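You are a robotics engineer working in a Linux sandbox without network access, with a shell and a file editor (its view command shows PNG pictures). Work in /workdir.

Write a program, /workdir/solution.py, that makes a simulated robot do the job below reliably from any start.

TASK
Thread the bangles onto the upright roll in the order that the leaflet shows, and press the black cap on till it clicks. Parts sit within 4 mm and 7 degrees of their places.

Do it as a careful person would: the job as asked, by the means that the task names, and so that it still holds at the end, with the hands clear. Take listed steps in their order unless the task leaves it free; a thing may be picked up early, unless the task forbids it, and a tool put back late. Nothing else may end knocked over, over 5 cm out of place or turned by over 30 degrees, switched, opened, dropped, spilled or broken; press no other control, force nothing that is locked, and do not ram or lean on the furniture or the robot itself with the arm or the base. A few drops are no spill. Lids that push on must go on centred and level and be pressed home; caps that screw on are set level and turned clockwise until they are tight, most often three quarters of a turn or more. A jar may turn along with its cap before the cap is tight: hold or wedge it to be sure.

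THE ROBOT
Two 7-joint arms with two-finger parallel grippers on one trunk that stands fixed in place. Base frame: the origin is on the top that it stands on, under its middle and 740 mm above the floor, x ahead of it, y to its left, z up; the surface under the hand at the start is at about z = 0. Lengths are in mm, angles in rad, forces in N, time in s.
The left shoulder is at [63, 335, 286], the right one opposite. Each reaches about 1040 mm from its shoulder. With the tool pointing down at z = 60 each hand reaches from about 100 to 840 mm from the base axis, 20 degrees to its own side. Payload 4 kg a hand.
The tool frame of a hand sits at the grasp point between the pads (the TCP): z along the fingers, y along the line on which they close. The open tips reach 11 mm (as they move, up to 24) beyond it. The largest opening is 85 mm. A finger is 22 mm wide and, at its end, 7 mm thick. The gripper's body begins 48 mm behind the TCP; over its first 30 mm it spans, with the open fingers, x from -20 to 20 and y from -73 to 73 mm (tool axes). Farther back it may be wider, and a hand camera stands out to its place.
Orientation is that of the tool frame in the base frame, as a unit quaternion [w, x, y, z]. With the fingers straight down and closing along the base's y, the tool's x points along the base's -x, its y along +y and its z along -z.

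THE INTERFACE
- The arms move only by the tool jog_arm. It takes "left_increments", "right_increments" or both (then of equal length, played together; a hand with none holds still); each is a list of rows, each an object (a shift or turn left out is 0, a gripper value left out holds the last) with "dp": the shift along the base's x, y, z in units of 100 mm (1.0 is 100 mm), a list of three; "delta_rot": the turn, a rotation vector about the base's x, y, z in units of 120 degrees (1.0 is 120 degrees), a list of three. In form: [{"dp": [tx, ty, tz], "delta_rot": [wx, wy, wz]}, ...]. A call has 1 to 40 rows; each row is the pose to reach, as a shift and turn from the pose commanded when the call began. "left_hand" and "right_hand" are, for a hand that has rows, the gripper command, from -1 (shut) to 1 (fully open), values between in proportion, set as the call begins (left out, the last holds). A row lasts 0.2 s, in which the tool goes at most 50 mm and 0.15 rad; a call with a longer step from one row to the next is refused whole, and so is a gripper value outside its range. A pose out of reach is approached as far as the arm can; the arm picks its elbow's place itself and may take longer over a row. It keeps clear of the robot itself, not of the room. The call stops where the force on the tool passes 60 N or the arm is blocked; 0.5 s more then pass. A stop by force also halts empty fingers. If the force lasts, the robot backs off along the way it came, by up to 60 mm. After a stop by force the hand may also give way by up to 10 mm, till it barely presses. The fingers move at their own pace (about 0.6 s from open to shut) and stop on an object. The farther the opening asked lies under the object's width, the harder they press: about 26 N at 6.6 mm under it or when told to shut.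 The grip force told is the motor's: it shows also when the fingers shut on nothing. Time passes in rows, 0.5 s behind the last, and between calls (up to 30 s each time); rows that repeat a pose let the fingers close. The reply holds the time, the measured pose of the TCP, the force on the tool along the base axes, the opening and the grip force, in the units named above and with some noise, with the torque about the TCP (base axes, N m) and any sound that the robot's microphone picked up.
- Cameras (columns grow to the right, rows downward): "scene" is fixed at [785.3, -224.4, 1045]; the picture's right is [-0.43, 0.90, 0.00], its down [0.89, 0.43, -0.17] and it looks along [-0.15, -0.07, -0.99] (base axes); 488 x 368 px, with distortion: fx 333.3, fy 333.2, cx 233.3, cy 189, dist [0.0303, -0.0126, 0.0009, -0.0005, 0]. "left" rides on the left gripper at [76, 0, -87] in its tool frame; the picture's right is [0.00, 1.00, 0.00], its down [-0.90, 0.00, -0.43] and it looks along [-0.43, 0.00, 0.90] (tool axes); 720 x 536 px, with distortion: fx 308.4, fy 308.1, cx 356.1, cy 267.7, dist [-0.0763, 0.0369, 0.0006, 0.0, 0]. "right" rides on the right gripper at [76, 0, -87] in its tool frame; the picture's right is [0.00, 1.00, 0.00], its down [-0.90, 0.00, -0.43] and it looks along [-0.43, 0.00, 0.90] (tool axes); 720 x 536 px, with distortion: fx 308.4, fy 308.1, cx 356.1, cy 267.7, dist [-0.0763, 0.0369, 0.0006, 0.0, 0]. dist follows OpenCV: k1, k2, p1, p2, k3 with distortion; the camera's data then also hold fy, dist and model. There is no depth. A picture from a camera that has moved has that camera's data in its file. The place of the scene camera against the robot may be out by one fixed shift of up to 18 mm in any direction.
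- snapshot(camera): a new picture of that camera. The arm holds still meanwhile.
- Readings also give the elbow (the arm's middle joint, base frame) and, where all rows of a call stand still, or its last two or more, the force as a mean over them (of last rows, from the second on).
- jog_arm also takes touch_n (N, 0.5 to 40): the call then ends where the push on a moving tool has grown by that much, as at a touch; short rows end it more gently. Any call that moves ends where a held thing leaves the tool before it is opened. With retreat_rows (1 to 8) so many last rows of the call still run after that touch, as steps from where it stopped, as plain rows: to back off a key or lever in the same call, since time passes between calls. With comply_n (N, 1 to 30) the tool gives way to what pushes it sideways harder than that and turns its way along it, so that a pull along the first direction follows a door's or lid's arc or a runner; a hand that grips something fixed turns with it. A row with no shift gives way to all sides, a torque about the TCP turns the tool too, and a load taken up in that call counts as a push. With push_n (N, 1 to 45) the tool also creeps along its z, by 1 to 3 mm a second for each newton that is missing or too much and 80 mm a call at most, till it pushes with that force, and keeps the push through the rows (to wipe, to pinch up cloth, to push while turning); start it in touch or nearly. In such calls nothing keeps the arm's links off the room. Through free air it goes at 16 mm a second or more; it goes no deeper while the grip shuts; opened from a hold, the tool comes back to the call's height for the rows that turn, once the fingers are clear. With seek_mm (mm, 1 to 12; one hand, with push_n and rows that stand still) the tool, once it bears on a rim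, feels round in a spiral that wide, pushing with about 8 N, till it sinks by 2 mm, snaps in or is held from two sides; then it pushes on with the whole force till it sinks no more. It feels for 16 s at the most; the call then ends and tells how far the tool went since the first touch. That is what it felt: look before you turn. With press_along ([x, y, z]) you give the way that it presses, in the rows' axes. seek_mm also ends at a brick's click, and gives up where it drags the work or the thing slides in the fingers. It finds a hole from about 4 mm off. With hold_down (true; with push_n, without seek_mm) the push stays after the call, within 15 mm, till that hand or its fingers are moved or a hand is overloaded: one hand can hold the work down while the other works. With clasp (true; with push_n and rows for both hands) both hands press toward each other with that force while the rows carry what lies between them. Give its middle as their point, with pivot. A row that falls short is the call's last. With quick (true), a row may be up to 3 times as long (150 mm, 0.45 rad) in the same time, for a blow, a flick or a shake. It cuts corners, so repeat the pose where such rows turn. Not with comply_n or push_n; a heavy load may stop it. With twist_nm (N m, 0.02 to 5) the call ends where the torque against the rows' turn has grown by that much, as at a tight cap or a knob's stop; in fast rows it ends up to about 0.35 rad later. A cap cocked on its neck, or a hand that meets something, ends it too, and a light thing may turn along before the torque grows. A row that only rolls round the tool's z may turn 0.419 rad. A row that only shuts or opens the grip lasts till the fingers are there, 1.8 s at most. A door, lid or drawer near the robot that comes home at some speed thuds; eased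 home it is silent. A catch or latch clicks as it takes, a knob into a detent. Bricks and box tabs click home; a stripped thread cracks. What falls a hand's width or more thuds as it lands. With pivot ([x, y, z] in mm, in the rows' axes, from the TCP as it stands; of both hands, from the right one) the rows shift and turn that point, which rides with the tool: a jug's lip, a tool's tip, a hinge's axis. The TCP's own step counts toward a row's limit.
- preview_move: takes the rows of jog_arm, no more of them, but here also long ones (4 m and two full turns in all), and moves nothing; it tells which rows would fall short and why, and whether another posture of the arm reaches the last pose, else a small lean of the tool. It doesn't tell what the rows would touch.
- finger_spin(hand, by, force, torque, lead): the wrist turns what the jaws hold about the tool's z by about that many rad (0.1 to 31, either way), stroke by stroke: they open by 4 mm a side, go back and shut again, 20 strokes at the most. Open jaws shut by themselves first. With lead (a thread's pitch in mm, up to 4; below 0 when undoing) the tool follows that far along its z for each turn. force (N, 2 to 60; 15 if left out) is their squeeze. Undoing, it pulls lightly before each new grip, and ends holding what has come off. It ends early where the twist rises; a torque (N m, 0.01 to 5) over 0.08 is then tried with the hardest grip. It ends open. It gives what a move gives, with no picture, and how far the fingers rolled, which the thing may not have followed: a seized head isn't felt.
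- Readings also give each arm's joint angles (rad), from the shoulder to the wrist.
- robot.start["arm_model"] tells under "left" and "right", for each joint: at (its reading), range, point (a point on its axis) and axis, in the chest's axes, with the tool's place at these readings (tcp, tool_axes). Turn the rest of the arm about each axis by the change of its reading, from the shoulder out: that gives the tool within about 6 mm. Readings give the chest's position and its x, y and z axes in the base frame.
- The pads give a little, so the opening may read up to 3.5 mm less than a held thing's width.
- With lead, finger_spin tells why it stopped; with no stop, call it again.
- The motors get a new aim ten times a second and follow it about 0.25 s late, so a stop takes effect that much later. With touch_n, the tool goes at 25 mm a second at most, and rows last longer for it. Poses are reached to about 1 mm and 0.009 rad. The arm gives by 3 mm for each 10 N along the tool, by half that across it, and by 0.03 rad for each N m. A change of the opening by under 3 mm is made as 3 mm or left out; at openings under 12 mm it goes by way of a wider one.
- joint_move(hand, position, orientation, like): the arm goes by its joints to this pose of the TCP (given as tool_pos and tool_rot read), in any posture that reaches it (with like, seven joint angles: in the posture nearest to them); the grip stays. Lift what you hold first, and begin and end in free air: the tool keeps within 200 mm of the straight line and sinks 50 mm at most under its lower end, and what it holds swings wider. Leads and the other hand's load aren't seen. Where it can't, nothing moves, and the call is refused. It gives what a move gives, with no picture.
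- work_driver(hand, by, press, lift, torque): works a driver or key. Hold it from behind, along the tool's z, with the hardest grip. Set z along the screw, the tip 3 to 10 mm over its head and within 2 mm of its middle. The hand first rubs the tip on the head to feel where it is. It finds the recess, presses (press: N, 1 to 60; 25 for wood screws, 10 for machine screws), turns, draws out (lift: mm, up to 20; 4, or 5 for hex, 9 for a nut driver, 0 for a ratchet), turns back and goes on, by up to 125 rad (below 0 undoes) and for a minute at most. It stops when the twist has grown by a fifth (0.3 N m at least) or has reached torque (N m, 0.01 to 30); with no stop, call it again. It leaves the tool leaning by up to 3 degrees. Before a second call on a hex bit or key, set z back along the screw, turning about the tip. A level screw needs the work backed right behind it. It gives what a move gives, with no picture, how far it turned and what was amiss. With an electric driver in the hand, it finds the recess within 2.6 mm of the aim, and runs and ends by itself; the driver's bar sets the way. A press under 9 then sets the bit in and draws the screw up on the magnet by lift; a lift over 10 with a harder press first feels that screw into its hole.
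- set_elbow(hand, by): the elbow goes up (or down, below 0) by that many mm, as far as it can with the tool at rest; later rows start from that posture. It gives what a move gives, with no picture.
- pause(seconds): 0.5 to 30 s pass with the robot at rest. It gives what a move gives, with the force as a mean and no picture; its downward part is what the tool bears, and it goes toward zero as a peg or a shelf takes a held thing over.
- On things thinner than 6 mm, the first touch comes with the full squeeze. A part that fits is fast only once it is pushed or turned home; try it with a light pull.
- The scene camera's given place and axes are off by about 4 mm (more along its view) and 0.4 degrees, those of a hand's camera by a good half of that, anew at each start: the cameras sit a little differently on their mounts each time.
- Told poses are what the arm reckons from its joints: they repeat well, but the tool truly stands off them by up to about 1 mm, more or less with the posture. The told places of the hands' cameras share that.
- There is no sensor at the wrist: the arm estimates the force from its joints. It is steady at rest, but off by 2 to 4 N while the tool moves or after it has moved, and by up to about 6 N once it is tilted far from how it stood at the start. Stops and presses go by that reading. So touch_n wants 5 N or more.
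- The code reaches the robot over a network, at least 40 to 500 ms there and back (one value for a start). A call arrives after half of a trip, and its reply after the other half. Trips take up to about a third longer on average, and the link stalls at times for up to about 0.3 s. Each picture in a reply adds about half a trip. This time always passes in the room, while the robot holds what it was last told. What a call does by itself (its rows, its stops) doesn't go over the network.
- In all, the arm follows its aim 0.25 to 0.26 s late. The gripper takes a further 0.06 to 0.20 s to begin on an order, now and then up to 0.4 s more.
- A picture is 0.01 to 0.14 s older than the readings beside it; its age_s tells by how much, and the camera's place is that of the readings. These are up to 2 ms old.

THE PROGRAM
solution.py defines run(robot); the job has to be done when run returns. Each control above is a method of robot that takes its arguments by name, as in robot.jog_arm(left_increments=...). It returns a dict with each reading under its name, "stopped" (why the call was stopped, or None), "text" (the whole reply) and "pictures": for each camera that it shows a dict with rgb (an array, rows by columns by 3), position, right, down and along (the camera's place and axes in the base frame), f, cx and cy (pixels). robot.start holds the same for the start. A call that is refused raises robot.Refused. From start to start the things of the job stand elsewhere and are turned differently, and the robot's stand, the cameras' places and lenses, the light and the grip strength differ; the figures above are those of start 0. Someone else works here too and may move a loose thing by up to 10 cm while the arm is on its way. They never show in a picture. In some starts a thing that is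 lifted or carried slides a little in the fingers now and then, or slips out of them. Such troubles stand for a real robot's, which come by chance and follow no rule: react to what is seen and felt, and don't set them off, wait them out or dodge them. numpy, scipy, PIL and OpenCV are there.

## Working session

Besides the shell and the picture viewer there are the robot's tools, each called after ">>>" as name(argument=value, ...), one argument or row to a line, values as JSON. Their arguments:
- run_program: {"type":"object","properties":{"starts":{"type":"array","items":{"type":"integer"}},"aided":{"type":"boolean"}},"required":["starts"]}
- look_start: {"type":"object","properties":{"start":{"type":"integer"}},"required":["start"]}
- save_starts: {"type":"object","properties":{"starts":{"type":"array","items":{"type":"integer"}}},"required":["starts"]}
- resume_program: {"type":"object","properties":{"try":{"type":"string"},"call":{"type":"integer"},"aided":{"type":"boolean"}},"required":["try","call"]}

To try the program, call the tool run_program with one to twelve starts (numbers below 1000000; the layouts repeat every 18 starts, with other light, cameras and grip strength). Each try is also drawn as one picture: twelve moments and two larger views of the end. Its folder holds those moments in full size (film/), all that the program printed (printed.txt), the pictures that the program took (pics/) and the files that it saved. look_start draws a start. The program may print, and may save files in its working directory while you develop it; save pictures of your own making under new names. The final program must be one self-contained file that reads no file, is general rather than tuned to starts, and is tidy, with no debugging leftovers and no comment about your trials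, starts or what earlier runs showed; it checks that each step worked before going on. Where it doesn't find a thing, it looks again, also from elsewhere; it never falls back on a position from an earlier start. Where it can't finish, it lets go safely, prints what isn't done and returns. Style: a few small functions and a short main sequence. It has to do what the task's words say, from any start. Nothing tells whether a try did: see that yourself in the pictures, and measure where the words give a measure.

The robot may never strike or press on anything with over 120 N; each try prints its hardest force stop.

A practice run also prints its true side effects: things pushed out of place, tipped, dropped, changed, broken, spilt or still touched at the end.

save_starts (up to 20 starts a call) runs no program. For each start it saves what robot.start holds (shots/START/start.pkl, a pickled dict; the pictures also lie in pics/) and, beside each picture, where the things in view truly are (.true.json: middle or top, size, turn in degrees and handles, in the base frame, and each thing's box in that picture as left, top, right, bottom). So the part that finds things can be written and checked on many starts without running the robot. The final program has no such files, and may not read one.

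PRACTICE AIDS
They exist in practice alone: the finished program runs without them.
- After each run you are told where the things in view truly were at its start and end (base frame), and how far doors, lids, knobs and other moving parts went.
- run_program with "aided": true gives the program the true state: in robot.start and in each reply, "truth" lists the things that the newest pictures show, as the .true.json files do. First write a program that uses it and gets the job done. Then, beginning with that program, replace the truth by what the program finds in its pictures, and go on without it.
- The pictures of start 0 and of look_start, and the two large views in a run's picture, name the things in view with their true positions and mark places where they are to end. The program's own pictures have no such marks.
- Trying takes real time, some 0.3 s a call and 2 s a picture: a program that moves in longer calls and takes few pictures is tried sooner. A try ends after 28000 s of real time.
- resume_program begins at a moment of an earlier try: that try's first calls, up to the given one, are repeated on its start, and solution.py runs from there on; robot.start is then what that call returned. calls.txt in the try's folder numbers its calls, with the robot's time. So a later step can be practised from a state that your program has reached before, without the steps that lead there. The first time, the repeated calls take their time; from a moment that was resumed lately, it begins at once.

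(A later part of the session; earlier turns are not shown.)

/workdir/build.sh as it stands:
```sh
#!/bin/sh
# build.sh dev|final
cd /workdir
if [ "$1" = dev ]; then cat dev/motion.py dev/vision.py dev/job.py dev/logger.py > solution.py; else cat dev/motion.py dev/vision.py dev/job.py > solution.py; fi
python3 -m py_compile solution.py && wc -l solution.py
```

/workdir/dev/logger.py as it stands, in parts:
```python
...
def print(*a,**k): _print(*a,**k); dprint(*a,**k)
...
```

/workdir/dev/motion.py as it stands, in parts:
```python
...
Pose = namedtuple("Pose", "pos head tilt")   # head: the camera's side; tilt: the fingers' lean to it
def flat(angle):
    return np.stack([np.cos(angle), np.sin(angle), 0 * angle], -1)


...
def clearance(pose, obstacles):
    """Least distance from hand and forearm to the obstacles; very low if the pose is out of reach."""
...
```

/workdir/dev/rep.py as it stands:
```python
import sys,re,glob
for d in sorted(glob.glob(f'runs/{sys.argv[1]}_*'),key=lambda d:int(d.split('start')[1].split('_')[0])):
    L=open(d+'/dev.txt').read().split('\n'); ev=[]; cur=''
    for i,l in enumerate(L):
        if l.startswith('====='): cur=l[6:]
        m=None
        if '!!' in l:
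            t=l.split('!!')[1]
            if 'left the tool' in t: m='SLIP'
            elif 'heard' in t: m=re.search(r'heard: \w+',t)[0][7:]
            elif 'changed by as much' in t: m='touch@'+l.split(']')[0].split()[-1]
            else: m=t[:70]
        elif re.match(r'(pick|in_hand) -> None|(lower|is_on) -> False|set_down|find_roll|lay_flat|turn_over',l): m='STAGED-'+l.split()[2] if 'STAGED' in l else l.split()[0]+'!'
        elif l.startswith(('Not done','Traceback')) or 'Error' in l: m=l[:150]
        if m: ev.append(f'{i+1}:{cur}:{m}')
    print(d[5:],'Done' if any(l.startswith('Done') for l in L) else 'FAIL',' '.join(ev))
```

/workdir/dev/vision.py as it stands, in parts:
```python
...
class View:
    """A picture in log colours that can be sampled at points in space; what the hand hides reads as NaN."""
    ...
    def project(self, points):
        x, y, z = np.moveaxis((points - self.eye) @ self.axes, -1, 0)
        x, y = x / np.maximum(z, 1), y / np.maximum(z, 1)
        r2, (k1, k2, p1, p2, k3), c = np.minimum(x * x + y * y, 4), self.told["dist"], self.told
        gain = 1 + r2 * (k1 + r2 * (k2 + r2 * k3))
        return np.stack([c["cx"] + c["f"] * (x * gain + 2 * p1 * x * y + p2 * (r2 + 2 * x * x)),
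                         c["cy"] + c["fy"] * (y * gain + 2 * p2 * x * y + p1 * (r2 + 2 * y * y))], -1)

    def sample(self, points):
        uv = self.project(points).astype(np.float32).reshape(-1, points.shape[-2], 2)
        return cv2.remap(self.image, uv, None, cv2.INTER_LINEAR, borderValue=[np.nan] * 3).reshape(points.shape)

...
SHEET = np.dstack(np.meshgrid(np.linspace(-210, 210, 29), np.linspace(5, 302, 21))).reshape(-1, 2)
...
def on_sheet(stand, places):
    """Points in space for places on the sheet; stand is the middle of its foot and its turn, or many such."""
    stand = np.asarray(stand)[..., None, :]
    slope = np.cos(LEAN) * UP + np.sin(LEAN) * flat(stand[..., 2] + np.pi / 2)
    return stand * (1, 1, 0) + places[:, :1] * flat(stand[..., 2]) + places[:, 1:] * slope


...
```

>>> run_program(
  starts=[5003,7121,12345,23456,34567,45678,56789,67891,78904,89012,90136,654321],
)

```text
start 5003: the program ran to its end; ended at 545 s after 272 calls; force stops 0; side effects: none; picture: runs/023_start5003/film.png
truly, at the start (base frame, mm): bangle roll middle [604.0, -424.0, 81.0], turned 135.0 degrees; wide blue bangle middle [511.0, -151.0, 7.0], turned 151.0 degrees; red bangle middle [766.0, -296.0, 4.0], turned -40.0 degrees; green bangle middle [896.0, -473.0, 4.0], turned -74.0 degrees; yellow bangle middle [500.0, -310.0, 4.0], turned 169.0 degrees; white bangle middle [688.0, -348.0, 4.0], turned 38.0 degrees; red bangle middle [550.0, -571.0, 4.0], turned 6.0 degrees; wide pink bangle middle [415.0, -109.0, 10.0], turned 17.0 degrees; red bangle middle [644.0, -747.0, 4.0], turned -154.0 degrees; white bangle middle [375.0, -243.0, 4.0], turned 66.0 degrees; yellow bangle middle [667.0, -543.0, 4.0], turned -3.0 degrees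; green bangle middle [631.0, -216.0, 4.0], turned 92.0 degrees; red bangle middle [446.0, -455.0, 4.0], turned 79.0 degrees; wide blue bangle middle [764.0, -438.0, 7.0], turned 172.0 degrees; black roll cap middle [810.0, -542.0, 7.0], turned 5.0 degrees; green hose plug middle [374.0, -25.0, 7.0], turned -135.0 degrees
truly, at the end (base frame, mm): bangle roll middle [604.0, -424.0, 81.0], turned 135.0 degrees; wide blue bangle middle [605.0, -424.0, 140.0], turned 118.0 degrees; red bangle middle [604.0, -424.0, 97.0], turned -52.0 degrees; green bangle middle [605.0, -424.0, 46.0], turned -73.0 degrees; yellow bangle middle [604.0, -424.0, 54.0], turned 163.0 degrees; white bangle middle [604.0, -424.0, 62.0], turned 28.0 degrees; red bangle middle [605.0, -425.0, 129.0], turned 24.0 degrees; wide pink bangle middle [605.0, -424.0, 83.0], turned -22.0 degrees; red bangle middle [605.0, -424.0, 38.0], turned -130.0 degrees; white bangle middle [604.0, -424.0, 105.0], turned 41.0 degrees; yellow bangle middle [604.0, -425.0, 113.0], turned 6.0 degrees; green bangle middle [605.0, -424.0, 121.0], turned 70.0 degrees; red bangle middle [604.0, -425.0, 69.0], turned 89.0 degrees; wide blue bangle middle [604.0, -423.0, 27.0], turned 169.0 degrees; black roll cap middle [604.0, -424.0, 158.0], turned 12.0 degrees; leaflet middle [355.0, -630.0, 133.0], turned 143.0 degrees
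truly, parts that move: air knob turns from 0 (shut) to 90 (open) degrees: 0 at the start, 0 to 0 on the way, 0 at the end
Done: the bangles are on in the leaflet's order, and the cap has clicked.

start 7121: the program ran to its end; ended at 620 s after 279 calls; force stops 0; side effects: none; picture: runs/023_start7121/film.png
truly, at the start (base frame, mm): bangle roll middle [588.0, -426.0, 81.0], turned 134.0 degrees; wide blue bangle middle [746.0, -446.0, 7.0], turned 148.0 degrees; red bangle middle [808.0, -387.0, 4.0], turned 38.0 degrees; green bangle middle [898.0, -438.0, 4.0], turned 22.0 degrees; yellow bangle middle [417.0, -112.0, 4.0], turned -126.0 degrees; white bangle middle [559.0, -265.0, 4.0], turned -34.0 degrees; red bangle middle [441.0, -338.0, 4.0], turned -173.0 degrees; wide pink bangle middle [474.0, -496.0, 10.0], turned 142.0 degrees; red bangle middle [592.0, -600.0, 4.0], turned -100.0 degrees; white bangle middle [512.0, -157.0, 4.0], turned -51.0 degrees; yellow bangle middle [719.0, -638.0, 4.0], turned -24.0 degrees; green bangle middle [668.0, -294.0, 4.0], turned 5.0 degrees; red bangle middle [293.0, -316.0, 4.0], turned -50.0 degrees; wide blue bangle middle [691.0, -503.0, 7.0], turned 41.0 degrees; black roll cap middle [822.0, -531.0, 7.0], turned -54.0 degrees; leaflet middle [384.0, -662.0, 133.0], turned 141.0 degrees
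truly, at the end (base frame, mm): bangle roll middle [588.0, -426.0, 81.0], turned 134.0 degrees; wide blue bangle middle [589.0, -426.0, 140.0], turned 147.0 degrees; red bangle middle [589.0, -426.0, 38.0], turned 30.0 degrees; green bangle middle [589.0, -426.0, 46.0], turned 25.0 degrees; yellow bangle middle [588.0, -426.0, 113.0], turned -169.0 degrees; white bangle middle [588.0, -426.0, 105.0], turned -51.0 degrees; red bangle middle [589.0, -426.0, 69.0], turned -177.0 degrees; wide pink bangle middle [589.0, -427.0, 83.0], turned 155.0 degrees; red bangle middle [589.0, -427.0, 129.0], turned -83.0 degrees; white bangle middle [589.0, -426.0, 62.0], turned -84.0 degrees; yellow bangle middle [589.0, -426.0, 54.0], turned -9.0 degrees; green bangle middle [588.0, -426.0, 121.0], turned -8.0 degrees; wide blue bangle middle [588.0, -426.0, 27.0], turned 37.0 degrees; black roll cap middle [588.0, -426.0, 158.0], turned -51.0 degrees; leaflet middle [384.0, -662.0, 133.0], turned 141.0 degrees
truly, parts that move: air knob turns from 0 (shut) to 90 (open) degrees: 0 at the start, 0 to 0 on the way, 0 at the end
Done: the bangles are on in the leaflet's order, and the cap has clicked.

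start 12345: the program ran to its end; ended at 558 s after 278 calls; force stops 0; side effects: none; picture: runs/023_start12345/film.png
truly, at the start (base frame, mm): bangle roll middle [597.0, -421.0, 81.0], turned 135.0 degrees; wide blue bangle middle [399.0, -234.0, 7.0], turned -14.0 degrees; red bangle middle [733.0, -452.0, 4.0], turned -113.0 degrees; green bangle middle [788.0, -368.0, 4.0], turned -7.0 degrees; yellow bangle middle [650.0, -237.0, 4.0], turned -139.0 degrees; white bangle middle [531.0, -124.0, 4.0], turned 75.0 degrees; red bangle middle [687.0, -325.0, 4.0], turned -105.0 degrees; wide pink bangle middle [440.0, -321.0, 10.0], turned 133.0 degrees; red bangle middle [669.0, -592.0, 4.0], turned 173.0 degrees; white bangle middle [336.0, -303.0, 4.0], turned -101.0 degrees; yellow bangle middle [851.0, -464.0, 4.0], turned 2.0 degrees; green bangle middle [470.0, -503.0, 4.0], turned 42.0 degrees; red bangle middle [558.0, -304.0, 4.0], turned 34.0 degrees; wide blue bangle middle [545.0, -552.0, 7.0], turned -142.0 degrees; black roll cap middle [793.0, -557.0, 7.0], turned -65.0 degrees; leaflet middle [317.0, -594.0, 133.0], turned 133.0 degrees
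truly, at the end (base frame, mm): bangle roll middle [597.0, -421.0, 81.0], turned 135.0 degrees; wide blue bangle middle [598.0, -421.0, 140.0], turned -50.0 degrees; red bangle middle [597.0, -422.0, 97.0], turned -111.0 degrees; green bangle middle [598.0, -421.0, 46.0], turned -14.0 degrees; yellow bangle middle [597.0, -421.0, 113.0], turned -156.0 degrees; white bangle middle [598.0, -421.0, 62.0], turned 44.0 degrees; red bangle middle [598.0, -421.0, 69.0], turned -115.0 degrees; wide pink bangle middle [598.0, -422.0, 83.0], turned 121.0 degrees; red bangle middle [597.0, -420.0, 129.0], turned -173.0 degrees; white bangle middle [597.0, -421.0, 105.0], turned -116.0 degrees; yellow bangle middle [598.0, -422.0, 54.0], turned 4.0 degrees; green bangle middle [598.0, -422.0, 121.0], turned 55.0 degrees; red bangle middle [598.0, -421.0, 38.0], turned 28.0 degrees; wide blue bangle middle [598.0, -421.0, 27.0], turned -130.0 degrees; black roll cap middle [597.0, -421.0, 158.0], turned -57.0 degrees; leaflet middle [317.0, -594.0, 133.0], turned 133.0 degrees
truly, parts that move: air knob turns from 0 (shut) to 90 (open) degrees: 0 at the start, 0 to 0 on the way, 0 at the end
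Done: the bangles are on in the leaflet's order, and the cap has clicked.

start 23456: the program ran to its end; ended at 602 s after 271 calls; force stops 0; side effects: none; picture: runs/023_start23456/film.png
truly, at the start (base frame, mm): bangle roll middle [612.0, -419.0, 81.0], turned 140.0 degrees; wide blue bangle middle [751.0, -334.0, 7.0], turned 8.0 degrees; red bangle middle [719.0, -244.0, 4.0], turned 52.0 degrees; green bangle middle [858.0, -399.0, 4.0], turned 66.0 degrees; yellow bangle middle [634.0, -172.0, 4.0], turned 95.0 degrees; white bangle middle [580.0, -276.0, 4.0], turned 40.0 degrees; red bangle middle [836.0, -590.0, 4.0], turned 147.0 degrees; wide pink bangle middle [498.0, -312.0, 10.0], turned -166.0 degrees; red bangle middle [629.0, -589.0, 4.0], turned 131.0 degrees; white bangle middle [453.0, -461.0, 4.0], turned 139.0 degrees; yellow bangle middle [526.0, -510.0, 4.0], turned 116.0 degrees; green bangle middle [440.0, -187.0, 4.0], turned -91.0 degrees; red bangle middle [370.0, -345.0, 4.0], turned -13.0 degrees; wide blue bangle middle [699.0, -635.0, 7.0], turned -153.0 degrees; black roll cap middle [745.0, -514.0, 7.0], turned -84.0 degrees; leaflet middle [338.0, -605.0, 133.0], turned 130.0 degrees
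truly, at the end (base frame, mm): bangle roll middle [612.0, -419.0, 81.0], turned 140.0 degrees; wide blue bangle middle [611.0, -418.0, 27.0], turned -1.0 degrees; red bangle middle [613.0, -419.0, 129.0], turned 35.0 degrees; green bangle middle [611.0, -420.0, 46.0], turned 64.0 degrees; yellow bangle middle [611.0, -419.0, 113.0], turned 70.0 degrees; white bangle middle [613.0, -419.0, 105.0], turned 25.0 degrees; red bangle middle [613.0, -419.0, 38.0], turned 165.0 degrees; wide pink bangle middle [613.0, -419.0, 83.0], turned -179.0 degrees; red bangle middle [612.0, -419.0, 97.0], turned 146.0 degrees; white bangle middle [611.0, -418.0, 62.0], turned 156.0 degrees; green bangle middle [613.0, -418.0, 121.0], turned -122.0 degrees; red bangle middle [613.0, -419.0, 69.0], turned -20.0 degrees; wide blue bangle middle [613.0, -419.0, 140.0], turned -133.0 degrees; black roll cap middle [612.0, -419.0, 158.0], turned -79.0 degrees; leaflet middle [338.0, -605.0, 133.0], turned 130.0 degrees
truly, parts that move: air knob turns from 0 (shut) to 90 (open) degrees: 0 at the start, 0 to 0 on the way, 0 at the end
Done: the bangles are on in the leaflet's order, and the cap has clicked.

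start 34567: the program ran to its end; ended at 566 s after 277 calls; force stops 0; side effects: none; picture: runs/023_start34567/film.png
truly, at the start (base frame, mm): bangle roll middle [587.0, -413.0, 81.0], turned 134.0 degrees; wide blue bangle middle [497.0, -305.0, 7.0], turned 2.0 degrees; red bangle middle [829.0, -439.0, 4.0], turned -33.0 degrees; green bangle middle [922.0, -490.0, 4.0], turned 14.0 degrees; yellow bangle middle [588.0, -136.0, 4.0], turned -149.0 degrees; white bangle middle [472.0, -161.0, 4.0], turned -132.0 degrees; red bangle middle [708.0, -314.0, 4.0], turned -117.0 degrees; wide pink bangle middle [612.0, -272.0, 10.0], turned 30.0 degrees; red bangle middle [654.0, -657.0, 4.0], turned 177.0 degrees; white bangle middle [437.0, -370.0, 4.0], turned -141.0 degrees; yellow bangle middle [708.0, -484.0, 4.0], turned 120.0 degrees; green bangle middle [373.0, -317.0, 4.0], turned 147.0 degrees; red bangle middle [472.0, -482.0, 4.0], turned -128.0 degrees; wide blue bangle middle [576.0, -602.0, 7.0], turned -139.0 degrees; black roll cap middle [815.0, -574.0, 7.0], turned -19.0 degrees; leaflet middle [408.0, -646.0, 133.0], turned 133.0 degrees
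truly, at the end (base frame, mm): bangle roll middle [587.0, -413.0, 81.0], turned 134.0 degrees; wide blue bangle middle [588.0, -413.0, 140.0], turned -12.0 degrees; red bangle middle [587.0, -413.0, 38.0], turned -35.0 degrees; green bangle middle [587.0, -413.0, 46.0], turned 16.0 degrees; yellow bangle middle [587.0, -412.0, 113.0], turned -178.0 degrees; white bangle middle [587.0, -412.0, 105.0], turned -163.0 degrees; red bangle middle [587.0, -412.0, 97.0], turned -128.0 degrees; wide pink bangle middle [587.0, -413.0, 83.0], turned 14.0 degrees; red bangle middle [587.0, -412.0, 129.0], turned -160.0 degrees; white bangle middle [587.0, -414.0, 62.0], turned -143.0 degrees; yellow bangle middle [587.0, -414.0, 54.0], turned 124.0 degrees; green bangle middle [588.0, -413.0, 121.0], turned 136.0 degrees; red bangle middle [587.0, -414.0, 69.0], turned -114.0 degrees; wide blue bangle middle [586.0, -413.0, 27.0], turned -121.0 degrees; black roll cap middle [587.0, -413.0, 158.0], turned -10.0 degrees; leaflet middle [408.0, -646.0, 133.0], turned 133.0 degrees
truly, parts that move: air knob turns from 0 (shut) to 90 (open) degrees: 0 at the start, 0 to 0 on the way, 0 at the end
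Done: the bangles are on in the leaflet's order, and the cap has clicked.

start 45678: the program ran to its end; ended at 592 s after 280 calls; force stops 0; side effects: none; picture: runs/023_start45678/film.png
truly, at the start (base frame, mm): bangle roll middle [604.0, -417.0, 81.0], turned 60.0 degrees; wide blue bangle middle [559.0, -259.0, 7.0], turned -45.0 degrees; red bangle middle [777.0, -338.0, 4.0], turned 98.0 degrees; green bangle middle [715.0, -541.0, 4.0], turned 173.0 degrees; yellow bangle middle [646.0, -211.0, 4.0], turned -20.0 degrees; white bangle middle [705.0, -287.0, 4.0], turned -39.0 degrees; red bangle middle [857.0, -437.0, 4.0], turned 120.0 degrees; wide pink bangle middle [437.0, -473.0, 10.0], turned -13.0 degrees; red bangle middle [757.0, -456.0, 4.0], turned 49.0 degrees; white bangle middle [349.0, -307.0, 4.0], turned 71.0 degrees; yellow bangle middle [787.0, -609.0, 4.0], turned -97.0 degrees; green bangle middle [538.0, -139.0, 4.0], turned 57.0 degrees; red bangle middle [497.0, -349.0, 4.0], turned 44.0 degrees; wide blue bangle middle [641.0, -637.0, 7.0], turned 25.0 degrees; black roll cap middle [525.0, -519.0, 7.0], turned 153.0 degrees; leaflet middle [340.0, -599.0, 133.0], turned 135.0 degrees
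truly, at the end (base frame, mm): bangle roll middle [604.0, -417.0, 81.0], turned 60.0 degrees; wide blue bangle middle [605.0, -417.0, 27.0], turned -68.0 degrees; red bangle middle [605.0, -417.0, 69.0], turned 93.0 degrees; green bangle middle [604.0, -417.0, 121.0], turned -178.0 degrees; yellow bangle middle [604.0, -418.0, 54.0], turned -38.0 degrees; white bangle middle [604.0, -417.0, 105.0], turned -56.0 degrees; red bangle middle [604.0, -417.0, 38.0], turned 113.0 degrees; wide pink bangle middle [605.0, -417.0, 83.0], turned 1.0 degrees; red bangle middle [604.0, -417.0, 97.0], turned 50.0 degrees; white bangle middle [604.0, -417.0, 62.0], turned 56.0 degrees; yellow bangle middle [603.0, -417.0, 113.0], turned -86.0 degrees; green bangle middle [604.0, -416.0, 46.0], turned 23.0 degrees; red bangle middle [605.0, -417.0, 129.0], turned 26.0 degrees; wide blue bangle middle [605.0, -417.0, 140.0], turned 45.0 degrees; black roll cap middle [604.0, -417.0, 158.0], turned 166.0 degrees; leaflet middle [340.0, -599.0, 133.0], turned 135.0 degrees
truly, parts that move: air knob turns from 0 (shut) to 90 (open) degrees: 0 at the start, 0 to 0 on the way, 0 at the end
Done: the bangles are on in the leaflet's order, and the cap has clicked.

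start 56789: the program ran to its end; ended at 665 s after 323 calls; force stops 0; side effects: none; picture: runs/023_start56789/film.png
truly, at the start (base frame, mm): bangle roll middle [604.0, -424.0, 81.0], turned 135.0 degrees; wide blue bangle middle [511.0, -151.0, 7.0], turned 151.0 degrees; red bangle middle [766.0, -297.0, 4.0], turned -40.0 degrees; green bangle middle [897.0, -473.0, 4.0], turned -74.0 degrees; yellow bangle middle [500.0, -311.0, 4.0], turned 169.0 degrees; white bangle middle [688.0, -348.0, 4.0], turned 38.0 degrees; red bangle middle [550.0, -571.0, 4.0], turned 6.0 degrees; wide pink bangle middle [415.0, -109.0, 10.0], turned 17.0 degrees; red bangle middle [644.0, -747.0, 4.0], turned -154.0 degrees; white bangle middle [375.0, -243.0, 4.0], turned 66.0 degrees; yellow bangle middle [668.0, -543.0, 4.0], turned -3.0 degrees; green bangle middle [632.0, -216.0, 4.0], turned 92.0 degrees; red bangle middle [446.0, -455.0, 4.0], turned 79.0 degrees; wide blue bangle middle [764.0, -438.0, 7.0], turned 172.0 degrees; black roll cap middle [810.0, -542.0, 7.0], turned 5.0 degrees; leaflet middle [355.0, -631.0, 133.0], turned 143.0 degrees
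truly, at the end (base frame, mm): bangle roll middle [604.0, -424.0, 81.0], turned 134.0 degrees; wide blue bangle middle [605.0, -424.0, 140.0], turned 99.0 degrees; red bangle middle [604.0, -424.0, 129.0], turned -50.0 degrees; green bangle middle [604.0, -424.0, 121.0], turned -52.0 degrees; yellow bangle middle [604.0, -423.0, 54.0], turned 151.0 degrees; white bangle middle [604.0, -424.0, 62.0], turned 26.0 degrees; red bangle middle [604.0, -424.0, 97.0], turned 24.0 degrees; wide pink bangle middle [605.0, -424.0, 83.0], turned -26.0 degrees; white bangle middle [605.0, -424.0, 105.0], turned 41.0 degrees; yellow bangle middle [604.0, -425.0, 113.0], turned 6.0 degrees; green bangle middle [604.0, -424.0, 46.0], turned 69.0 degrees; red bangle middle [604.0, -425.0, 69.0], turned 90.0 degrees; wide blue bangle middle [603.0, -424.0, 27.0], turned 172.0 degrees; black roll cap middle [604.0, -424.0, 158.0], turned 14.0 degrees; leaflet middle [355.0, -631.0, 133.0], turned 143.0 degrees
truly, parts that move: air knob turns from 0 (shut) to 90 (open) degrees: 0 at the start, 0 to 0 on the way, 0 at the end
A part slipped out of the fingers.
The green part is not on the roll; it is taken up again.
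A part slipped out of the fingers.
The blue part is not on the roll; it is taken up again.
Done: the bangles are on in the leaflet's order, and the cap has clicked.

start 67891: the program ran to its end; ended at 561 s after 293 calls; force stops 0; side effects: none; picture: runs/023_start67891/film.png
truly, at the start (base frame, mm): bangle roll middle [570.0, -390.0, 81.0], turned 142.0 degrees; wide blue bangle middle [465.0, -287.0, 7.0], turned -154.0 degrees; red bangle middle [745.0, -445.0, 4.0], turned -133.0 degrees; green bangle middle [849.0, -526.0, 4.0], turned 14.0 degrees; yellow bangle middle [637.0, -188.0, 4.0], turned -12.0 degrees; white bangle middle [345.0, -342.0, 4.0], turned -157.0 degrees; red bangle middle [620.0, -611.0, 4.0], turned 95.0 degrees; wide pink bangle middle [700.0, -333.0, 10.0], turned -21.0 degrees; red bangle middle [703.0, -686.0, 4.0], turned -133.0 degrees; white bangle middle [527.0, -540.0, 4.0], turned 4.0 degrees; yellow bangle middle [748.0, -614.0, 4.0], turned 125.0 degrees; green bangle middle [418.0, -414.0, 4.0], turned -138.0 degrees; red bangle middle [479.0, -86.0, 4.0], turned -128.0 degrees; wide blue bangle middle [617.0, -770.0, 7.0], turned 49.0 degrees; black roll cap middle [695.0, -544.0, 7.0], turned -17.0 degrees; leaflet middle [358.0, -610.0, 133.0], turned 138.0 degrees
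truly, at the end (base frame, mm): bangle roll middle [570.0, -390.0, 81.0], turned 142.0 degrees; wide blue bangle middle [571.0, -391.0, 140.0], turned -167.0 degrees; red bangle middle [571.0, -390.0, 97.0], turned -130.0 degrees; green bangle middle [569.0, -390.0, 121.0], turned 21.0 degrees; yellow bangle middle [571.0, -391.0, 54.0], turned -34.0 degrees; white bangle middle [571.0, -390.0, 105.0], turned -162.0 degrees; red bangle middle [569.0, -390.0, 38.0], turned 119.0 degrees; wide pink bangle middle [569.0, -390.0, 83.0], turned -27.0 degrees; red bangle middle [570.0, -390.0, 129.0], turned -108.0 degrees; white bangle middle [571.0, -390.0, 62.0], turned 25.0 degrees; yellow bangle middle [570.0, -390.0, 113.0], turned 140.0 degrees; green bangle middle [571.0, -391.0, 46.0], turned -127.0 degrees; red bangle middle [571.0, -391.0, 69.0], turned -175.0 degrees; wide blue bangle middle [570.0, -390.0, 27.0], turned 80.0 degrees; black roll cap middle [570.0, -390.0, 158.0], turned -5.0 degrees; leaflet middle [358.0, -610.0, 133.0], turned 138.0 degrees
truly, parts that move: air knob turns from 0 (shut) to 90 (open) degrees: 0 at the start, 0 to 0 on the way, 0 at the end
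Done: the bangles are on in the leaflet's order, and the cap has clicked.

start 78904: the program ran to its end; ended at 644 s after 304 calls; force stops 0; side effects: none; picture: runs/023_start78904/film.png
truly, at the start (base frame, mm): bangle roll middle [597.0, -422.0, 81.0], turned 135.0 degrees; wide blue bangle middle [433.0, -245.0, 7.0], turned -175.0 degrees; red bangle middle [739.0, -503.0, 4.0], turned -43.0 degrees; green bangle middle [955.0, -514.0, 4.0], turned -145.0 degrees; yellow bangle middle [648.0, -274.0, 4.0], turned 128.0 degrees; white bangle middle [420.0, -415.0, 4.0], turned -121.0 degrees; red bangle middle [758.0, -383.0, 4.0], turned 135.0 degrees; wide pink bangle middle [527.0, -203.0, 10.0], turned 52.0 degrees; red bangle middle [534.0, -538.0, 4.0], turned -104.0 degrees; white bangle middle [345.0, -294.0, 4.0], turned -73.0 degrees; yellow bangle middle [750.0, -633.0, 4.0], turned -22.0 degrees; green bangle middle [443.0, -119.0, 4.0], turned -131.0 degrees; red bangle middle [518.0, -326.0, 4.0], turned -124.0 degrees; wide blue bangle middle [841.0, -447.0, 7.0], turned 122.0 degrees; black roll cap middle [636.0, -600.0, 7.0], turned -38.0 degrees; leaflet middle [343.0, -575.0, 133.0], turned 134.0 degrees
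truly, at the end (base frame, mm): bangle roll middle [597.0, -422.0, 81.0], turned 135.0 degrees; wide blue bangle middle [597.0, -422.0, 140.0], turned 160.0 degrees; red bangle middle [597.0, -422.0, 129.0], turned -39.0 degrees; yellow bangle middle [597.0, -422.0, 113.0], turned 114.0 degrees; white bangle middle [596.0, -421.0, 62.0], turned -122.0 degrees; wide pink bangle middle [597.0, -422.0, 83.0], turned 25.0 degrees; red bangle middle [597.0, -422.0, 97.0], turned -88.0 degrees; white bangle middle [597.0, -422.0, 105.0], turned -88.0 degrees; yellow bangle middle [598.0, -422.0, 54.0], turned -10.0 degrees; green bangle middle [597.0, -422.0, 46.0], turned -174.0 degrees; red bangle middle [596.0, -421.0, 69.0], turned -133.0 degrees; wide blue bangle middle [597.0, -422.0, 27.0], turned 118.0 degrees; black roll cap middle [597.0, -422.0, 158.0], turned -21.0 degrees; leaflet middle [342.0, -578.0, 133.0], turned 135.0 degrees
truly, parts that move: air knob turns from 0 (shut) to 90 (open) degrees: 0 at the start, 0 to 0 on the way, 0 at the end
Done: the bangles are on in the leaflet's order, and the cap has clicked.

start 89012: the program ran to its end; ended at 562 s after 279 calls; force stops 0; side effects: none; picture: runs/023_start89012/film.png
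truly, at the start (base frame, mm): bangle roll middle [611.0, -419.0, 81.0], turned 140.0 degrees; wide blue bangle middle [750.0, -335.0, 7.0], turned 8.0 degrees; red bangle middle [719.0, -245.0, 4.0], turned 52.0 degrees; green bangle middle [857.0, -400.0, 4.0], turned 66.0 degrees; yellow bangle middle [634.0, -173.0, 4.0], turned 95.0 degrees; white bangle middle [580.0, -276.0, 4.0], turned 40.0 degrees; red bangle middle [835.0, -591.0, 4.0], turned 147.0 degrees; wide pink bangle middle [497.0, -313.0, 10.0], turned -166.0 degrees; red bangle middle [628.0, -590.0, 4.0], turned 131.0 degrees; white bangle middle [453.0, -461.0, 4.0], turned 139.0 degrees; yellow bangle middle [525.0, -511.0, 4.0], turned 116.0 degrees; green bangle middle [440.0, -187.0, 4.0], turned -92.0 degrees; red bangle middle [369.0, -345.0, 4.0], turned -13.0 degrees; wide blue bangle middle [698.0, -636.0, 7.0], turned -153.0 degrees; black roll cap middle [745.0, -515.0, 7.0], turned -84.0 degrees; leaflet middle [337.0, -606.0, 133.0], turned 130.0 degrees
truly, at the end (base frame, mm): bangle roll middle [611.0, -419.0, 81.0], turned 140.0 degrees; wide blue bangle middle [612.0, -419.0, 27.0], turned 4.0 degrees; red bangle middle [612.0, -419.0, 129.0], turned 36.0 degrees; green bangle middle [612.0, -420.0, 46.0], turned 65.0 degrees; yellow bangle middle [612.0, -419.0, 113.0], turned 70.0 degrees; white bangle middle [612.0, -420.0, 105.0], turned 25.0 degrees; red bangle middle [611.0, -419.0, 38.0], turned 160.0 degrees; wide pink bangle middle [610.0, -420.0, 83.0], turned -177.0 degrees; red bangle middle [612.0, -420.0, 97.0], turned 146.0 degrees; white bangle middle [610.0, -420.0, 62.0], turned 149.0 degrees; yellow bangle middle [611.0, -420.0, 54.0], turned 130.0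 degrees; green bangle middle [612.0, -419.0, 121.0], turned -122.0 degrees; red bangle middle [610.0, -420.0, 69.0], turned -20.0 degrees; wide blue bangle middle [612.0, -419.0, 140.0], turned -137.0 degrees; black roll cap middle [611.0, -419.0, 158.0], turned -78.0 degrees; leaflet middle [337.0, -606.0, 133.0], turned 130.0 degrees
truly, parts that move: air knob turns from 0 (shut) to 90 (open) degrees: 0 at the start, 0 to 0 on the way, 0 at the end
Done: the bangles are on in the leaflet's order, and the cap has clicked.

start 90136: the program ran to its end; ended at 596 s after 294 calls; force stops 0; side effects: none; picture: runs/023_start90136/film.png
truly, at the start (base frame, mm): bangle roll middle [598.0, -420.0, 81.0], turned 135.0 degrees; wide blue bangle middle [433.0, -243.0, 7.0], turned -175.0 degrees; red bangle middle [740.0, -501.0, 4.0], turned -43.0 degrees; green bangle middle [956.0, -512.0, 4.0], turned -145.0 degrees; yellow bangle middle [649.0, -272.0, 4.0], turned 128.0 degrees; white bangle middle [421.0, -414.0, 4.0], turned -121.0 degrees; red bangle middle [759.0, -382.0, 4.0], turned 135.0 degrees; wide pink bangle middle [528.0, -201.0, 10.0], turned 52.0 degrees; red bangle middle [535.0, -537.0, 4.0], turned -104.0 degrees; white bangle middle [346.0, -293.0, 4.0], turned -73.0 degrees; yellow bangle middle [752.0, -631.0, 4.0], turned -22.0 degrees; green bangle middle [444.0, -118.0, 4.0], turned -131.0 degrees; red bangle middle [519.0, -324.0, 4.0], turned -124.0 degrees; wide blue bangle middle [842.0, -445.0, 7.0], turned 122.0 degrees; black roll cap middle [638.0, -598.0, 7.0], turned -38.0 degrees; leaflet middle [344.0, -574.0, 133.0], turned 134.0 degrees
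truly, at the end (base frame, mm): bangle roll middle [598.0, -421.0, 81.0], turned 135.0 degrees; wide blue bangle middle [598.0, -420.0, 140.0], turned 161.0 degrees; red bangle middle [598.0, -420.0, 129.0], turned -40.0 degrees; green bangle middle [599.0, -420.0, 46.0], turned -158.0 degrees; yellow bangle middle [599.0, -420.0, 54.0], turned 117.0 degrees; white bangle middle [598.0, -420.0, 62.0], turned -113.0 degrees; red bangle middle [599.0, -421.0, 97.0], turned 137.0 degrees; wide pink bangle middle [597.0, -420.0, 83.0], turned 23.0 degrees; red bangle middle [598.0, -420.0, 38.0], turned -85.0 degrees; white bangle middle [597.0, -421.0, 105.0], turned -89.0 degrees; yellow bangle middle [598.0, -420.0, 113.0], turned -8.0 degrees; green bangle middle [599.0, -420.0, 121.0], turned -174.0 degrees; red bangle middle [597.0, -421.0, 69.0], turned -134.0 degrees; wide blue bangle middle [597.0, -421.0, 27.0], turned 115.0 degrees; black roll cap middle [598.0, -421.0, 158.0], turned -23.0 degrees; leaflet middle [344.0, -574.0, 133.0], turned 134.0 degrees
truly, parts that move: air knob turns from 0 (shut) to 90 (open) degrees: 0 at the start, 0 to 0 on the way, 0 at the end
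A part slipped out of the fingers.
The green part is not on the roll; it is taken up again.
Done: the bangles are on in the leaflet's order, and the cap has clicked.

start 654321: the program ran to its end; ended at 590 s after 273 calls; force stops 0; side effects: none; picture: runs/023_start654321/film.png
truly, at the start (base frame, mm): bangle roll middle [617.0, -451.0, 81.0], turned 133.0 degrees; wide blue bangle middle [496.0, -502.0, 7.0], turned 67.0 degrees; red bangle middle [795.0, -426.0, 4.0], turned 72.0 degrees; green bangle middle [845.0, -527.0, 4.0], turned -147.0 degrees; yellow bangle middle [470.0, -104.0, 4.0], turned -103.0 degrees; white bangle middle [450.0, -209.0, 4.0], turned 132.0 degrees; red bangle middle [654.0, -576.0, 4.0], turned -29.0 degrees; wide pink bangle middle [733.0, -240.0, 10.0], turned -101.0 degrees; red bangle middle [652.0, -320.0, 4.0], turned -162.0 degrees; white bangle middle [380.0, -283.0, 4.0], turned 89.0 degrees; yellow bangle middle [731.0, -633.0, 4.0], turned -175.0 degrees; green bangle middle [571.0, -150.0, 4.0], turned 131.0 degrees; red bangle middle [522.0, -328.0, 4.0], turned 62.0 degrees; wide blue bangle middle [724.0, -510.0, 7.0], turned -153.0 degrees; black roll cap middle [653.0, -748.0, 7.0], turned 144.0 degrees; yellow hose plug middle [414.0, 15.0, 7.0], turned -135.0 degrees
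truly, at the end (base frame, mm): bangle roll middle [617.0, -451.0, 81.0], turned 133.0 degrees; wide blue bangle middle [617.0, -451.0, 27.0], turned 71.0 degrees; red bangle middle [618.0, -450.0, 38.0], turned 68.0 degrees; green bangle middle [619.0, -450.0, 46.0], turned -143.0 degrees; yellow bangle middle [618.0, -452.0, 113.0], turned -144.0 degrees; white bangle middle [617.0, -451.0, 105.0], turned 102.0 degrees; red bangle middle [617.0, -451.0, 129.0], turned -20.0 degrees; wide pink bangle middle [618.0, -452.0, 83.0], turned -119.0 degrees; red bangle middle [618.0, -451.0, 97.0], turned -176.0 degrees; white bangle middle [619.0, -450.0, 62.0], turned 66.0 degrees; yellow bangle middle [618.0, -450.0, 54.0], turned -159.0 degrees; green bangle middle [619.0, -451.0, 121.0], turned 98.0 degrees; red bangle middle [619.0, -451.0, 69.0], turned 47.0 degrees; wide blue bangle middle [618.0, -451.0, 140.0], turned -151.0 degrees; black roll cap middle [617.0, -451.0, 158.0], turned 167.0 degrees; leaflet middle [339.0, -616.0, 133.0], turned 140.0 degrees
truly, parts that move: air knob turns from 0 (shut) to 90 (open) degrees: 0 at the start, 0 to 0 on the way, 0 at the end
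Done: the bangles are on in the leaflet's order, and the cap has clicked.
```

```bash
cd /workdir; cat > /tmp/e.py <<'E'
import cv2,glob,json,numpy as np,sys
exec(open('/workdir/dev/motion.py').read()+open('/workdir/dev/vision.py').read())
R={5003:(604,-424),7121:(588,-426),12345:(597,-421),23456:(612,-419),34567:(587,-413),45678:(604,-417),56789:(604,-424),67891:(570,-390),78904:(597,-422),89012:(611,-419),90136:(598,-421),654321:(617,-451)}
ims=[]
for s,xy in R.items():
    f=sorted(glob.glob(f'/workdir/runs/023_start{s}/pics/*_right.png'))[-1]; c=json.load(open(f[:-4]+'.json')); im=cv2.imread(f)
    p={k:np.array(v) if isinstance(v,list) else v for k,v in c.items()}; p['rgb']=im[...,::-1].copy(); v=View(p,np.inf,np.zeros(6))
    u,w=v.project(np.array([*xy,100.0])).astype(int); im=np.pad(im,((200,200),(200,200),(0,0)))[w+200-90:w+200+130,u+200-70:u+200+70]
    im=cv2.resize(im,None,fx=1.8,fy=1.8,interpolation=cv2.INTER_CUBIC)[::-1,::-1].copy(); cv2.putText(im,str(s),(4,20),0,0.7,(0,255,255),2); ims.append(im)
cv2.imwrite('/workdir/v/ends.png',np.vstack([np.hstack(ims[:6]),np.hstack(ims[6:])]))
E
OMP_NUM_THREADS=1 python3 /tmp/e.py; ls runs/023_start78904/pics | wc -l
```

```text
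186
```

View /workdir/v/ends.png

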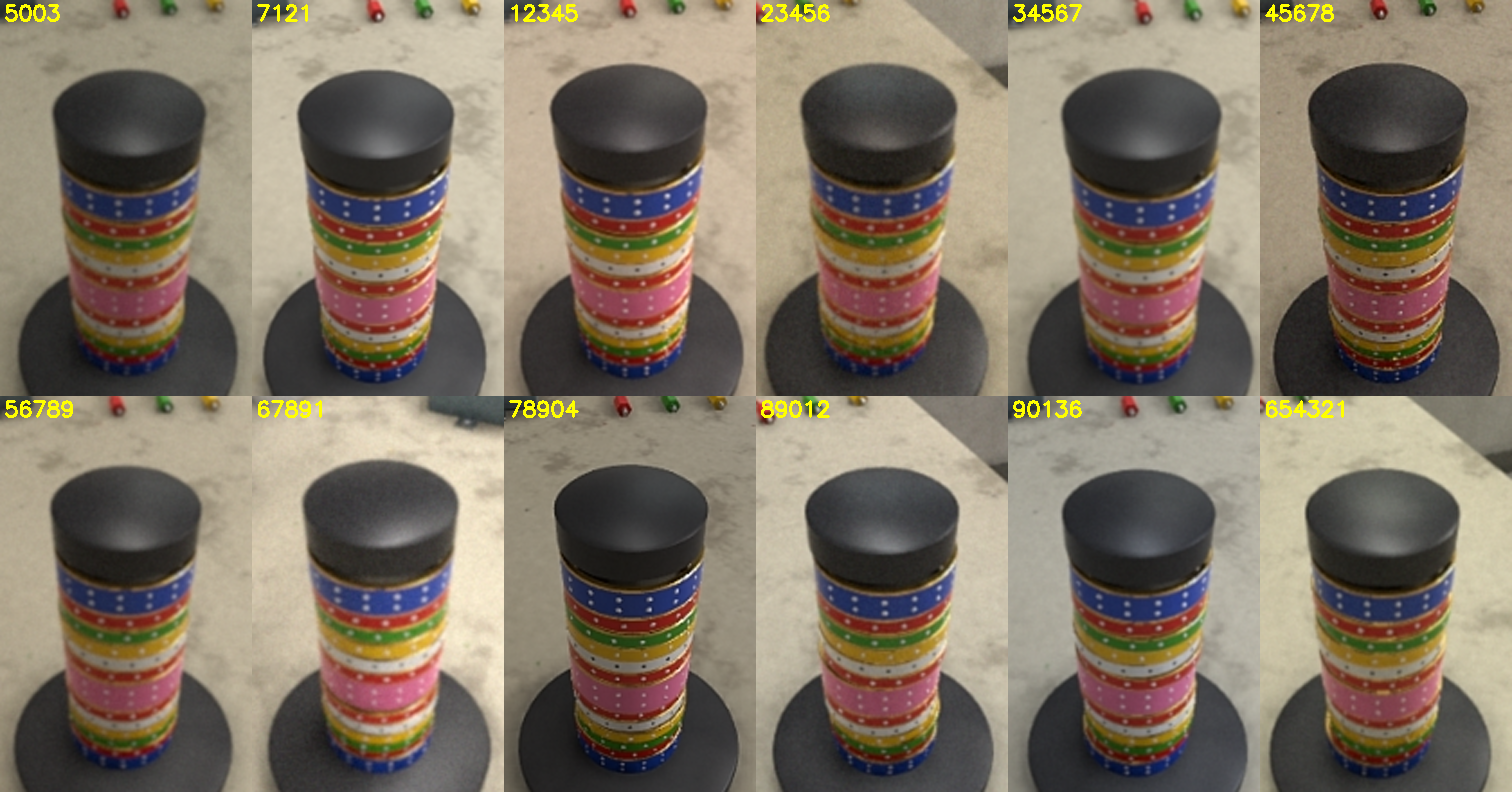

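```bash
cd /workdir; ./build.sh dev
```

```text
976 solution.py
```

>>> run_program(
  starts=[78904],
  aided=true,
)

```text
start 78904: the program ran to its end; ended at 570 s after 283 calls; force stops 0; side effects: none; picture: runs/024_start78904/film.png
truly, at the start (base frame, mm): bangle roll middle [597.0, -422.0, 81.0], turned 135.0 degrees; wide blue bangle middle [433.0, -245.0, 7.0], turned -175.0 degrees; red bangle middle [739.0, -503.0, 4.0], turned -43.0 degrees; green bangle middle [955.0, -514.0, 4.0], turned -145.0 degrees; yellow bangle middle [648.0, -274.0, 4.0], turned 128.0 degrees; white bangle middle [420.0, -415.0, 4.0], turned -121.0 degrees; red bangle middle [758.0, -383.0, 4.0], turned 135.0 degrees; wide pink bangle middle [527.0, -203.0, 10.0], turned 52.0 degrees; red bangle middle [534.0, -538.0, 4.0], turned -104.0 degrees; white bangle middle [345.0, -294.0, 4.0], turned -73.0 degrees; yellow bangle middle [750.0, -633.0, 4.0], turned -22.0 degrees; green bangle middle [443.0, -119.0, 4.0], turned -131.0 degrees; red bangle middle [518.0, -326.0, 4.0], turned -124.0 degrees; wide blue bangle middle [841.0, -447.0, 7.0], turned 122.0 degrees; black roll cap middle [636.0, -600.0, 7.0], turned -38.0 degrees; leaflet middle [343.0, -575.0, 133.0], turned 134.0 degrees
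truly, at the end (base frame, mm): bangle roll middle [597.0, -422.0, 81.0], turned 135.0 degrees; wide blue bangle middle [598.0, -423.0, 140.0], turned 161.0 degrees; red bangle middle [597.0, -422.0, 129.0], turned -40.0 degrees; green bangle middle [595.0, -422.0, 121.0], turned 158.0 degrees; yellow bangle middle [597.0, -422.0, 113.0], turned 114.0 degrees; white bangle middle [597.0, -423.0, 62.0], turned -119.0 degrees; wide pink bangle middle [598.0, -421.0, 83.0], turned 23.0 degrees; red bangle middle [598.0, -422.0, 97.0], turned -89.0 degrees; white bangle middle [597.0, -421.0, 105.0], turned -90.0 degrees; yellow bangle middle [598.0, -423.0, 54.0], turned -8.0 degrees; green bangle middle [597.0, -421.0, 46.0], turned -172.0 degrees; red bangle middle [597.0, -423.0, 69.0], turned -136.0 degrees; wide blue bangle middle [597.0, -422.0, 27.0], turned 121.0 degrees; black roll cap middle [597.0, -422.0, 158.0], turned -21.0 degrees; leaflet middle [343.0, -575.0, 133.0], turned 134.0 degrees
truly, parts that move: air knob turns from 0 (shut) to 90 (open) degrees: 0 at the start, 0 to 0 on the way, 0 at the end
Done: the bangles are on in the leaflet's order, and the cap has clicked.
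```

```bash
cd /workdir && ./build.sh final && cmp solution.py dev/solution_good3.py; python3 dev/rep.py 024; python3 - <<'E'
import pickle
last=None
for e in pickle.load(open('/workdir/runs/024_start78904/log.pkl','rb')):
    L=[(t['centre'],t['yaw']) for t in e['truth'] or [] if t['name']=='leaflet']
    if L:
        if L!=last: print('prev',prev if last else None,'now',e['n'],e['tag'],e['kind'],e['pos'],L)
        last=L; prev=e['n']
E
```

```text
905 solution.py
024_start78904 Done 119:green:pick! 422:green:find_roll! 556:cap:snap
prev None now 5 survey study run None [500.1, -370.0, 329.9] [([343.0, -575.0, 133.0], 134.0)]
```

```bash
cd /workdir && cmp solution.py dev/solution_good3.py; cat > /tmp/l.py <<'E'
import cv2,glob,json,numpy as np,sys
exec(open('/workdir/dev/motion.py').read()+open('/workdir/dev/vision.py').read())
np.set_printoptions(precision=0,suppress=True)
run='/workdir/runs/023_start78904'
y=np.radians(134); stand=np.r_[np.array([343,-575])+99.5*flat(y-np.pi/2)[:2],y]; tree=cKDTree(on_sheet(stand,SHEET))
snaps=[l.split()[0] for l in open(run+'/calls.txt') if 'snapshot' in l]
F=sorted(glob.glob(run+'/pics/*_right.json'))
print(len(snaps),len(F))
for n,f in zip(snaps,F[-len(snaps):]):
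    c=json.load(open(f)); r,d,a=(np.array(c[k]) for k in('right','down','along'))
    X=-0.9*d-0.43*a; Z=-0.43*d+0.9*a; X/=np.linalg.norm(X); Z/=np.linalg.norm(Z); pos=np.array(c['position'])-76*X+87*Z
    p=Pose(pos,np.arctan2(r[0],-r[1]),np.arctan2(X[2],-Z[2])); cl=clearance(p,tree)
    if cl<60: print(n,f[-14:-11],pos,round(np.degrees(p.head)),round(np.degrees(p.tilt)),'clear',round(cl))
E
OMP_NUM_THREADS=1 python3 /tmp/l.py; ls runs/023_start78904/film
```

```text
90 91
99 123 [ 419. -416.   61.] -13 0 clear 45
150 180 [ 533. -540.   61.] -24 0 clear 39
234 272 [ 596. -411.  152.] -84 51 clear -999
00_0s.png
01_29s.png
02_72s.png
03_102s.png
04_135s.png
05_177s.png
06_214s.png
07_275s.png
08_350s.png
09_436s.png
10_544s.png
11_644s.png
```

```bash
cd /workdir && sed -i 's/    if cl<60:/    if 195<int(n)<262:/' /tmp/l.py && cat >> /tmp/l.py <<'E'
ims=[cv2.imread(f) for f in sorted(glob.glob(run+'/film/*.png'))]
print(ims[0].shape)
p=np.array(json.load(open(sorted(glob.glob(run+'/pics/*_scene.json'))[0]))['position'])
c=json.load(open(sorted(glob.glob(run+'/pics/*_scene.json'))[0])); P={k:np.array(v) if isinstance(v,list) else v for k,v in c.items()}
for k,im in enumerate(ims):
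    if im.shape[:2]!=(368,488): print(im.shape); break
    P['rgb']=im[...,::-1].copy(); v=View(P,-1,np.zeros(6)); v.image=np.log(im.astype(np.float32)+12)
    a=v.sample(on_sheet(stand,np.dstack(np.meshgrid(np.linspace(-200,200,200),np.linspace(10,290,140))).reshape(-1,2))).reshape(140,200,3).mean(-1).astype(np.float32)
    if k==0: ref=a
    print(k,np.round(cv2.phaseCorrelate(ref,a)[0],2).tolist(),end='; ')
E
OMP_NUM_THREADS=1 python3 /tmp/l.py
```

```text
90 91
196 230 [ 639. -484.  214.] -54 -17 clear 213
198 232 [ 928. -509.  215.] -11 39 clear 258
201 235 [ 948. -513.   63.] -11 39 clear 223
205 240 [ 927. -504.  215.] -41 48 clear 292
208 243 [ 948. -513.   64.] -11 39 clear 223
212 248 [ 929. -509.  216.] -11 39 clear 257
215 251 [ 947. -508.   61.] -41 48 clear 259
219 255 [ 926. -513.  214.] 19 48 clear 209
222 259 [ 945. -518.   64.] 18 48 clear 161
227 264 [ 596. -413.  214.] -84 48 clear 232
229 266 [ 595. -413.  289.] -8 0 clear 272
231 268 [ 595. -412.  212.] -84 50 clear 232
234 272 [ 596. -411.  152.] -84 51 clear -999
238 276 [ 640. -484.  215.] -55 -17 clear 213
240 278 [ 709. -496.  214.] -14 0 clear 253
243 281 [ 738. -503.   61.] -14 0 clear 199
248 287 [ 596. -424.  213.] -9 0 clear 227
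251 290 [ 596. -422.  150.] -9 1 clear 197
255 294 [ 640. -484.  214.] -54 -17 clear 213
257 296 [ 432. -246.  215.] 14 0 clear 243
260 299 [ 432. -246.   61.] 14 0 clear 172
(400, 640, 3)
(400, 640, 3)
```

```bash
cd /workdir && cat > /tmp/l2.py <<'E'
import cv2,glob,json,numpy as np,sys
exec(open('/workdir/dev/motion.py').read()+open('/workdir/dev/vision.py').read())
run='/workdir/runs/023_start78904'
y=np.radians(134); stand=np.r_[np.array([343,-575])+99.5*flat(y-np.pi/2)[:2],y]
snaps=[l.split()[:2] for l in open(run+'/calls.txt') if 'snapshot' in l]
F=sorted(glob.glob(run+'/pics/*_right.json'))[-len(snaps):]
G=np.dstack(np.meshgrid(np.arange(-200,200),np.arange(10,290))).reshape(-1,2).astype(float); ref=None
for (n,t),f in zip(snaps,F):
    c=json.load(open(f)); P={k:np.array(v) if isinstance(v,list) else v for k,v in c.items()}; P['rgb']=cv2.imread(f[:-4]+'png')[...,::-1].copy()
    v=View(P,85,np.zeros(6)); a=v.sample(on_sheet(stand,G).reshape(280,400,3)).mean(-1).astype(np.float32); m=np.isfinite(a)
    if m.mean()<0.12: continue
    a=np.nan_to_num(a-cv2.GaussianBlur(a,(0,0),4))
    if ref is None and m.mean()>0.7: ref=a
    if ref is not None:
        s,r=cv2.phaseCorrelate(cv2.GaussianBlur(ref*m,(0,0),1),cv2.GaussianBlur(a,(0,0),1))
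        if r>0.08: print(f"{n}:({s[0]:.1f},{s[1]:.1f})",end=' ')
print()
ims=[cv2.imread(f) for f in sorted(glob.glob(run+'/film/*.png'))]
d=[cv2.cvtColor(np.clip(4*cv2.absdiff(a,ims[1]).astype(int),0,255).astype(np.uint8),cv2.COLOR_BGR2GRAY)[::2,::2] for a in ims[3:]]
cv2.imwrite('/workdir/v/diff.png',np.vstack([np.hstack(d[k:k+3]) for k in (0,3,6)]))
E
OMP_NUM_THREADS=1 python3 /tmp/l2.py
```

```text
17:(0.0,-0.0) 19:(1.3,-0.4) 36:(0.3,-3.7) 53:(0.2,-3.8) 70:(0.3,-2.7) 77:(0.5,-3.7) 94:(0.3,-3.6) 96:(1.4,-3.2) 104:(-0.1,-2.4) 111:(-0.1,-4.2) 128:(-0.1,-3.8) 145:(0.2,-3.8) 147:(0.2,-2.9) 162:(0.1,-3.8) 164:(2.7,-3.0) 172:(-0.1,-1.7) 179:(0.1,-3.9) 196:(0.3,-4.0) 227:(-3.5,-4.0) 229:(-1.2,-0.4) 231:(-3.7,-3.3) 234:(-3.4,-3.4) 238:(-1.7,-2.2) 248:(-0.6,-0.8) 255:(-1.6,-2.4) 265:(-0.6,-0.8) 272:(-1.5,-2.1) 274:(-1.8,-0.8) 282:(-0.6,-1.1) 289:(-1.4,-2.5) 291:(-0.7,-2.2) 303:(-1.6,-2.3) 
```

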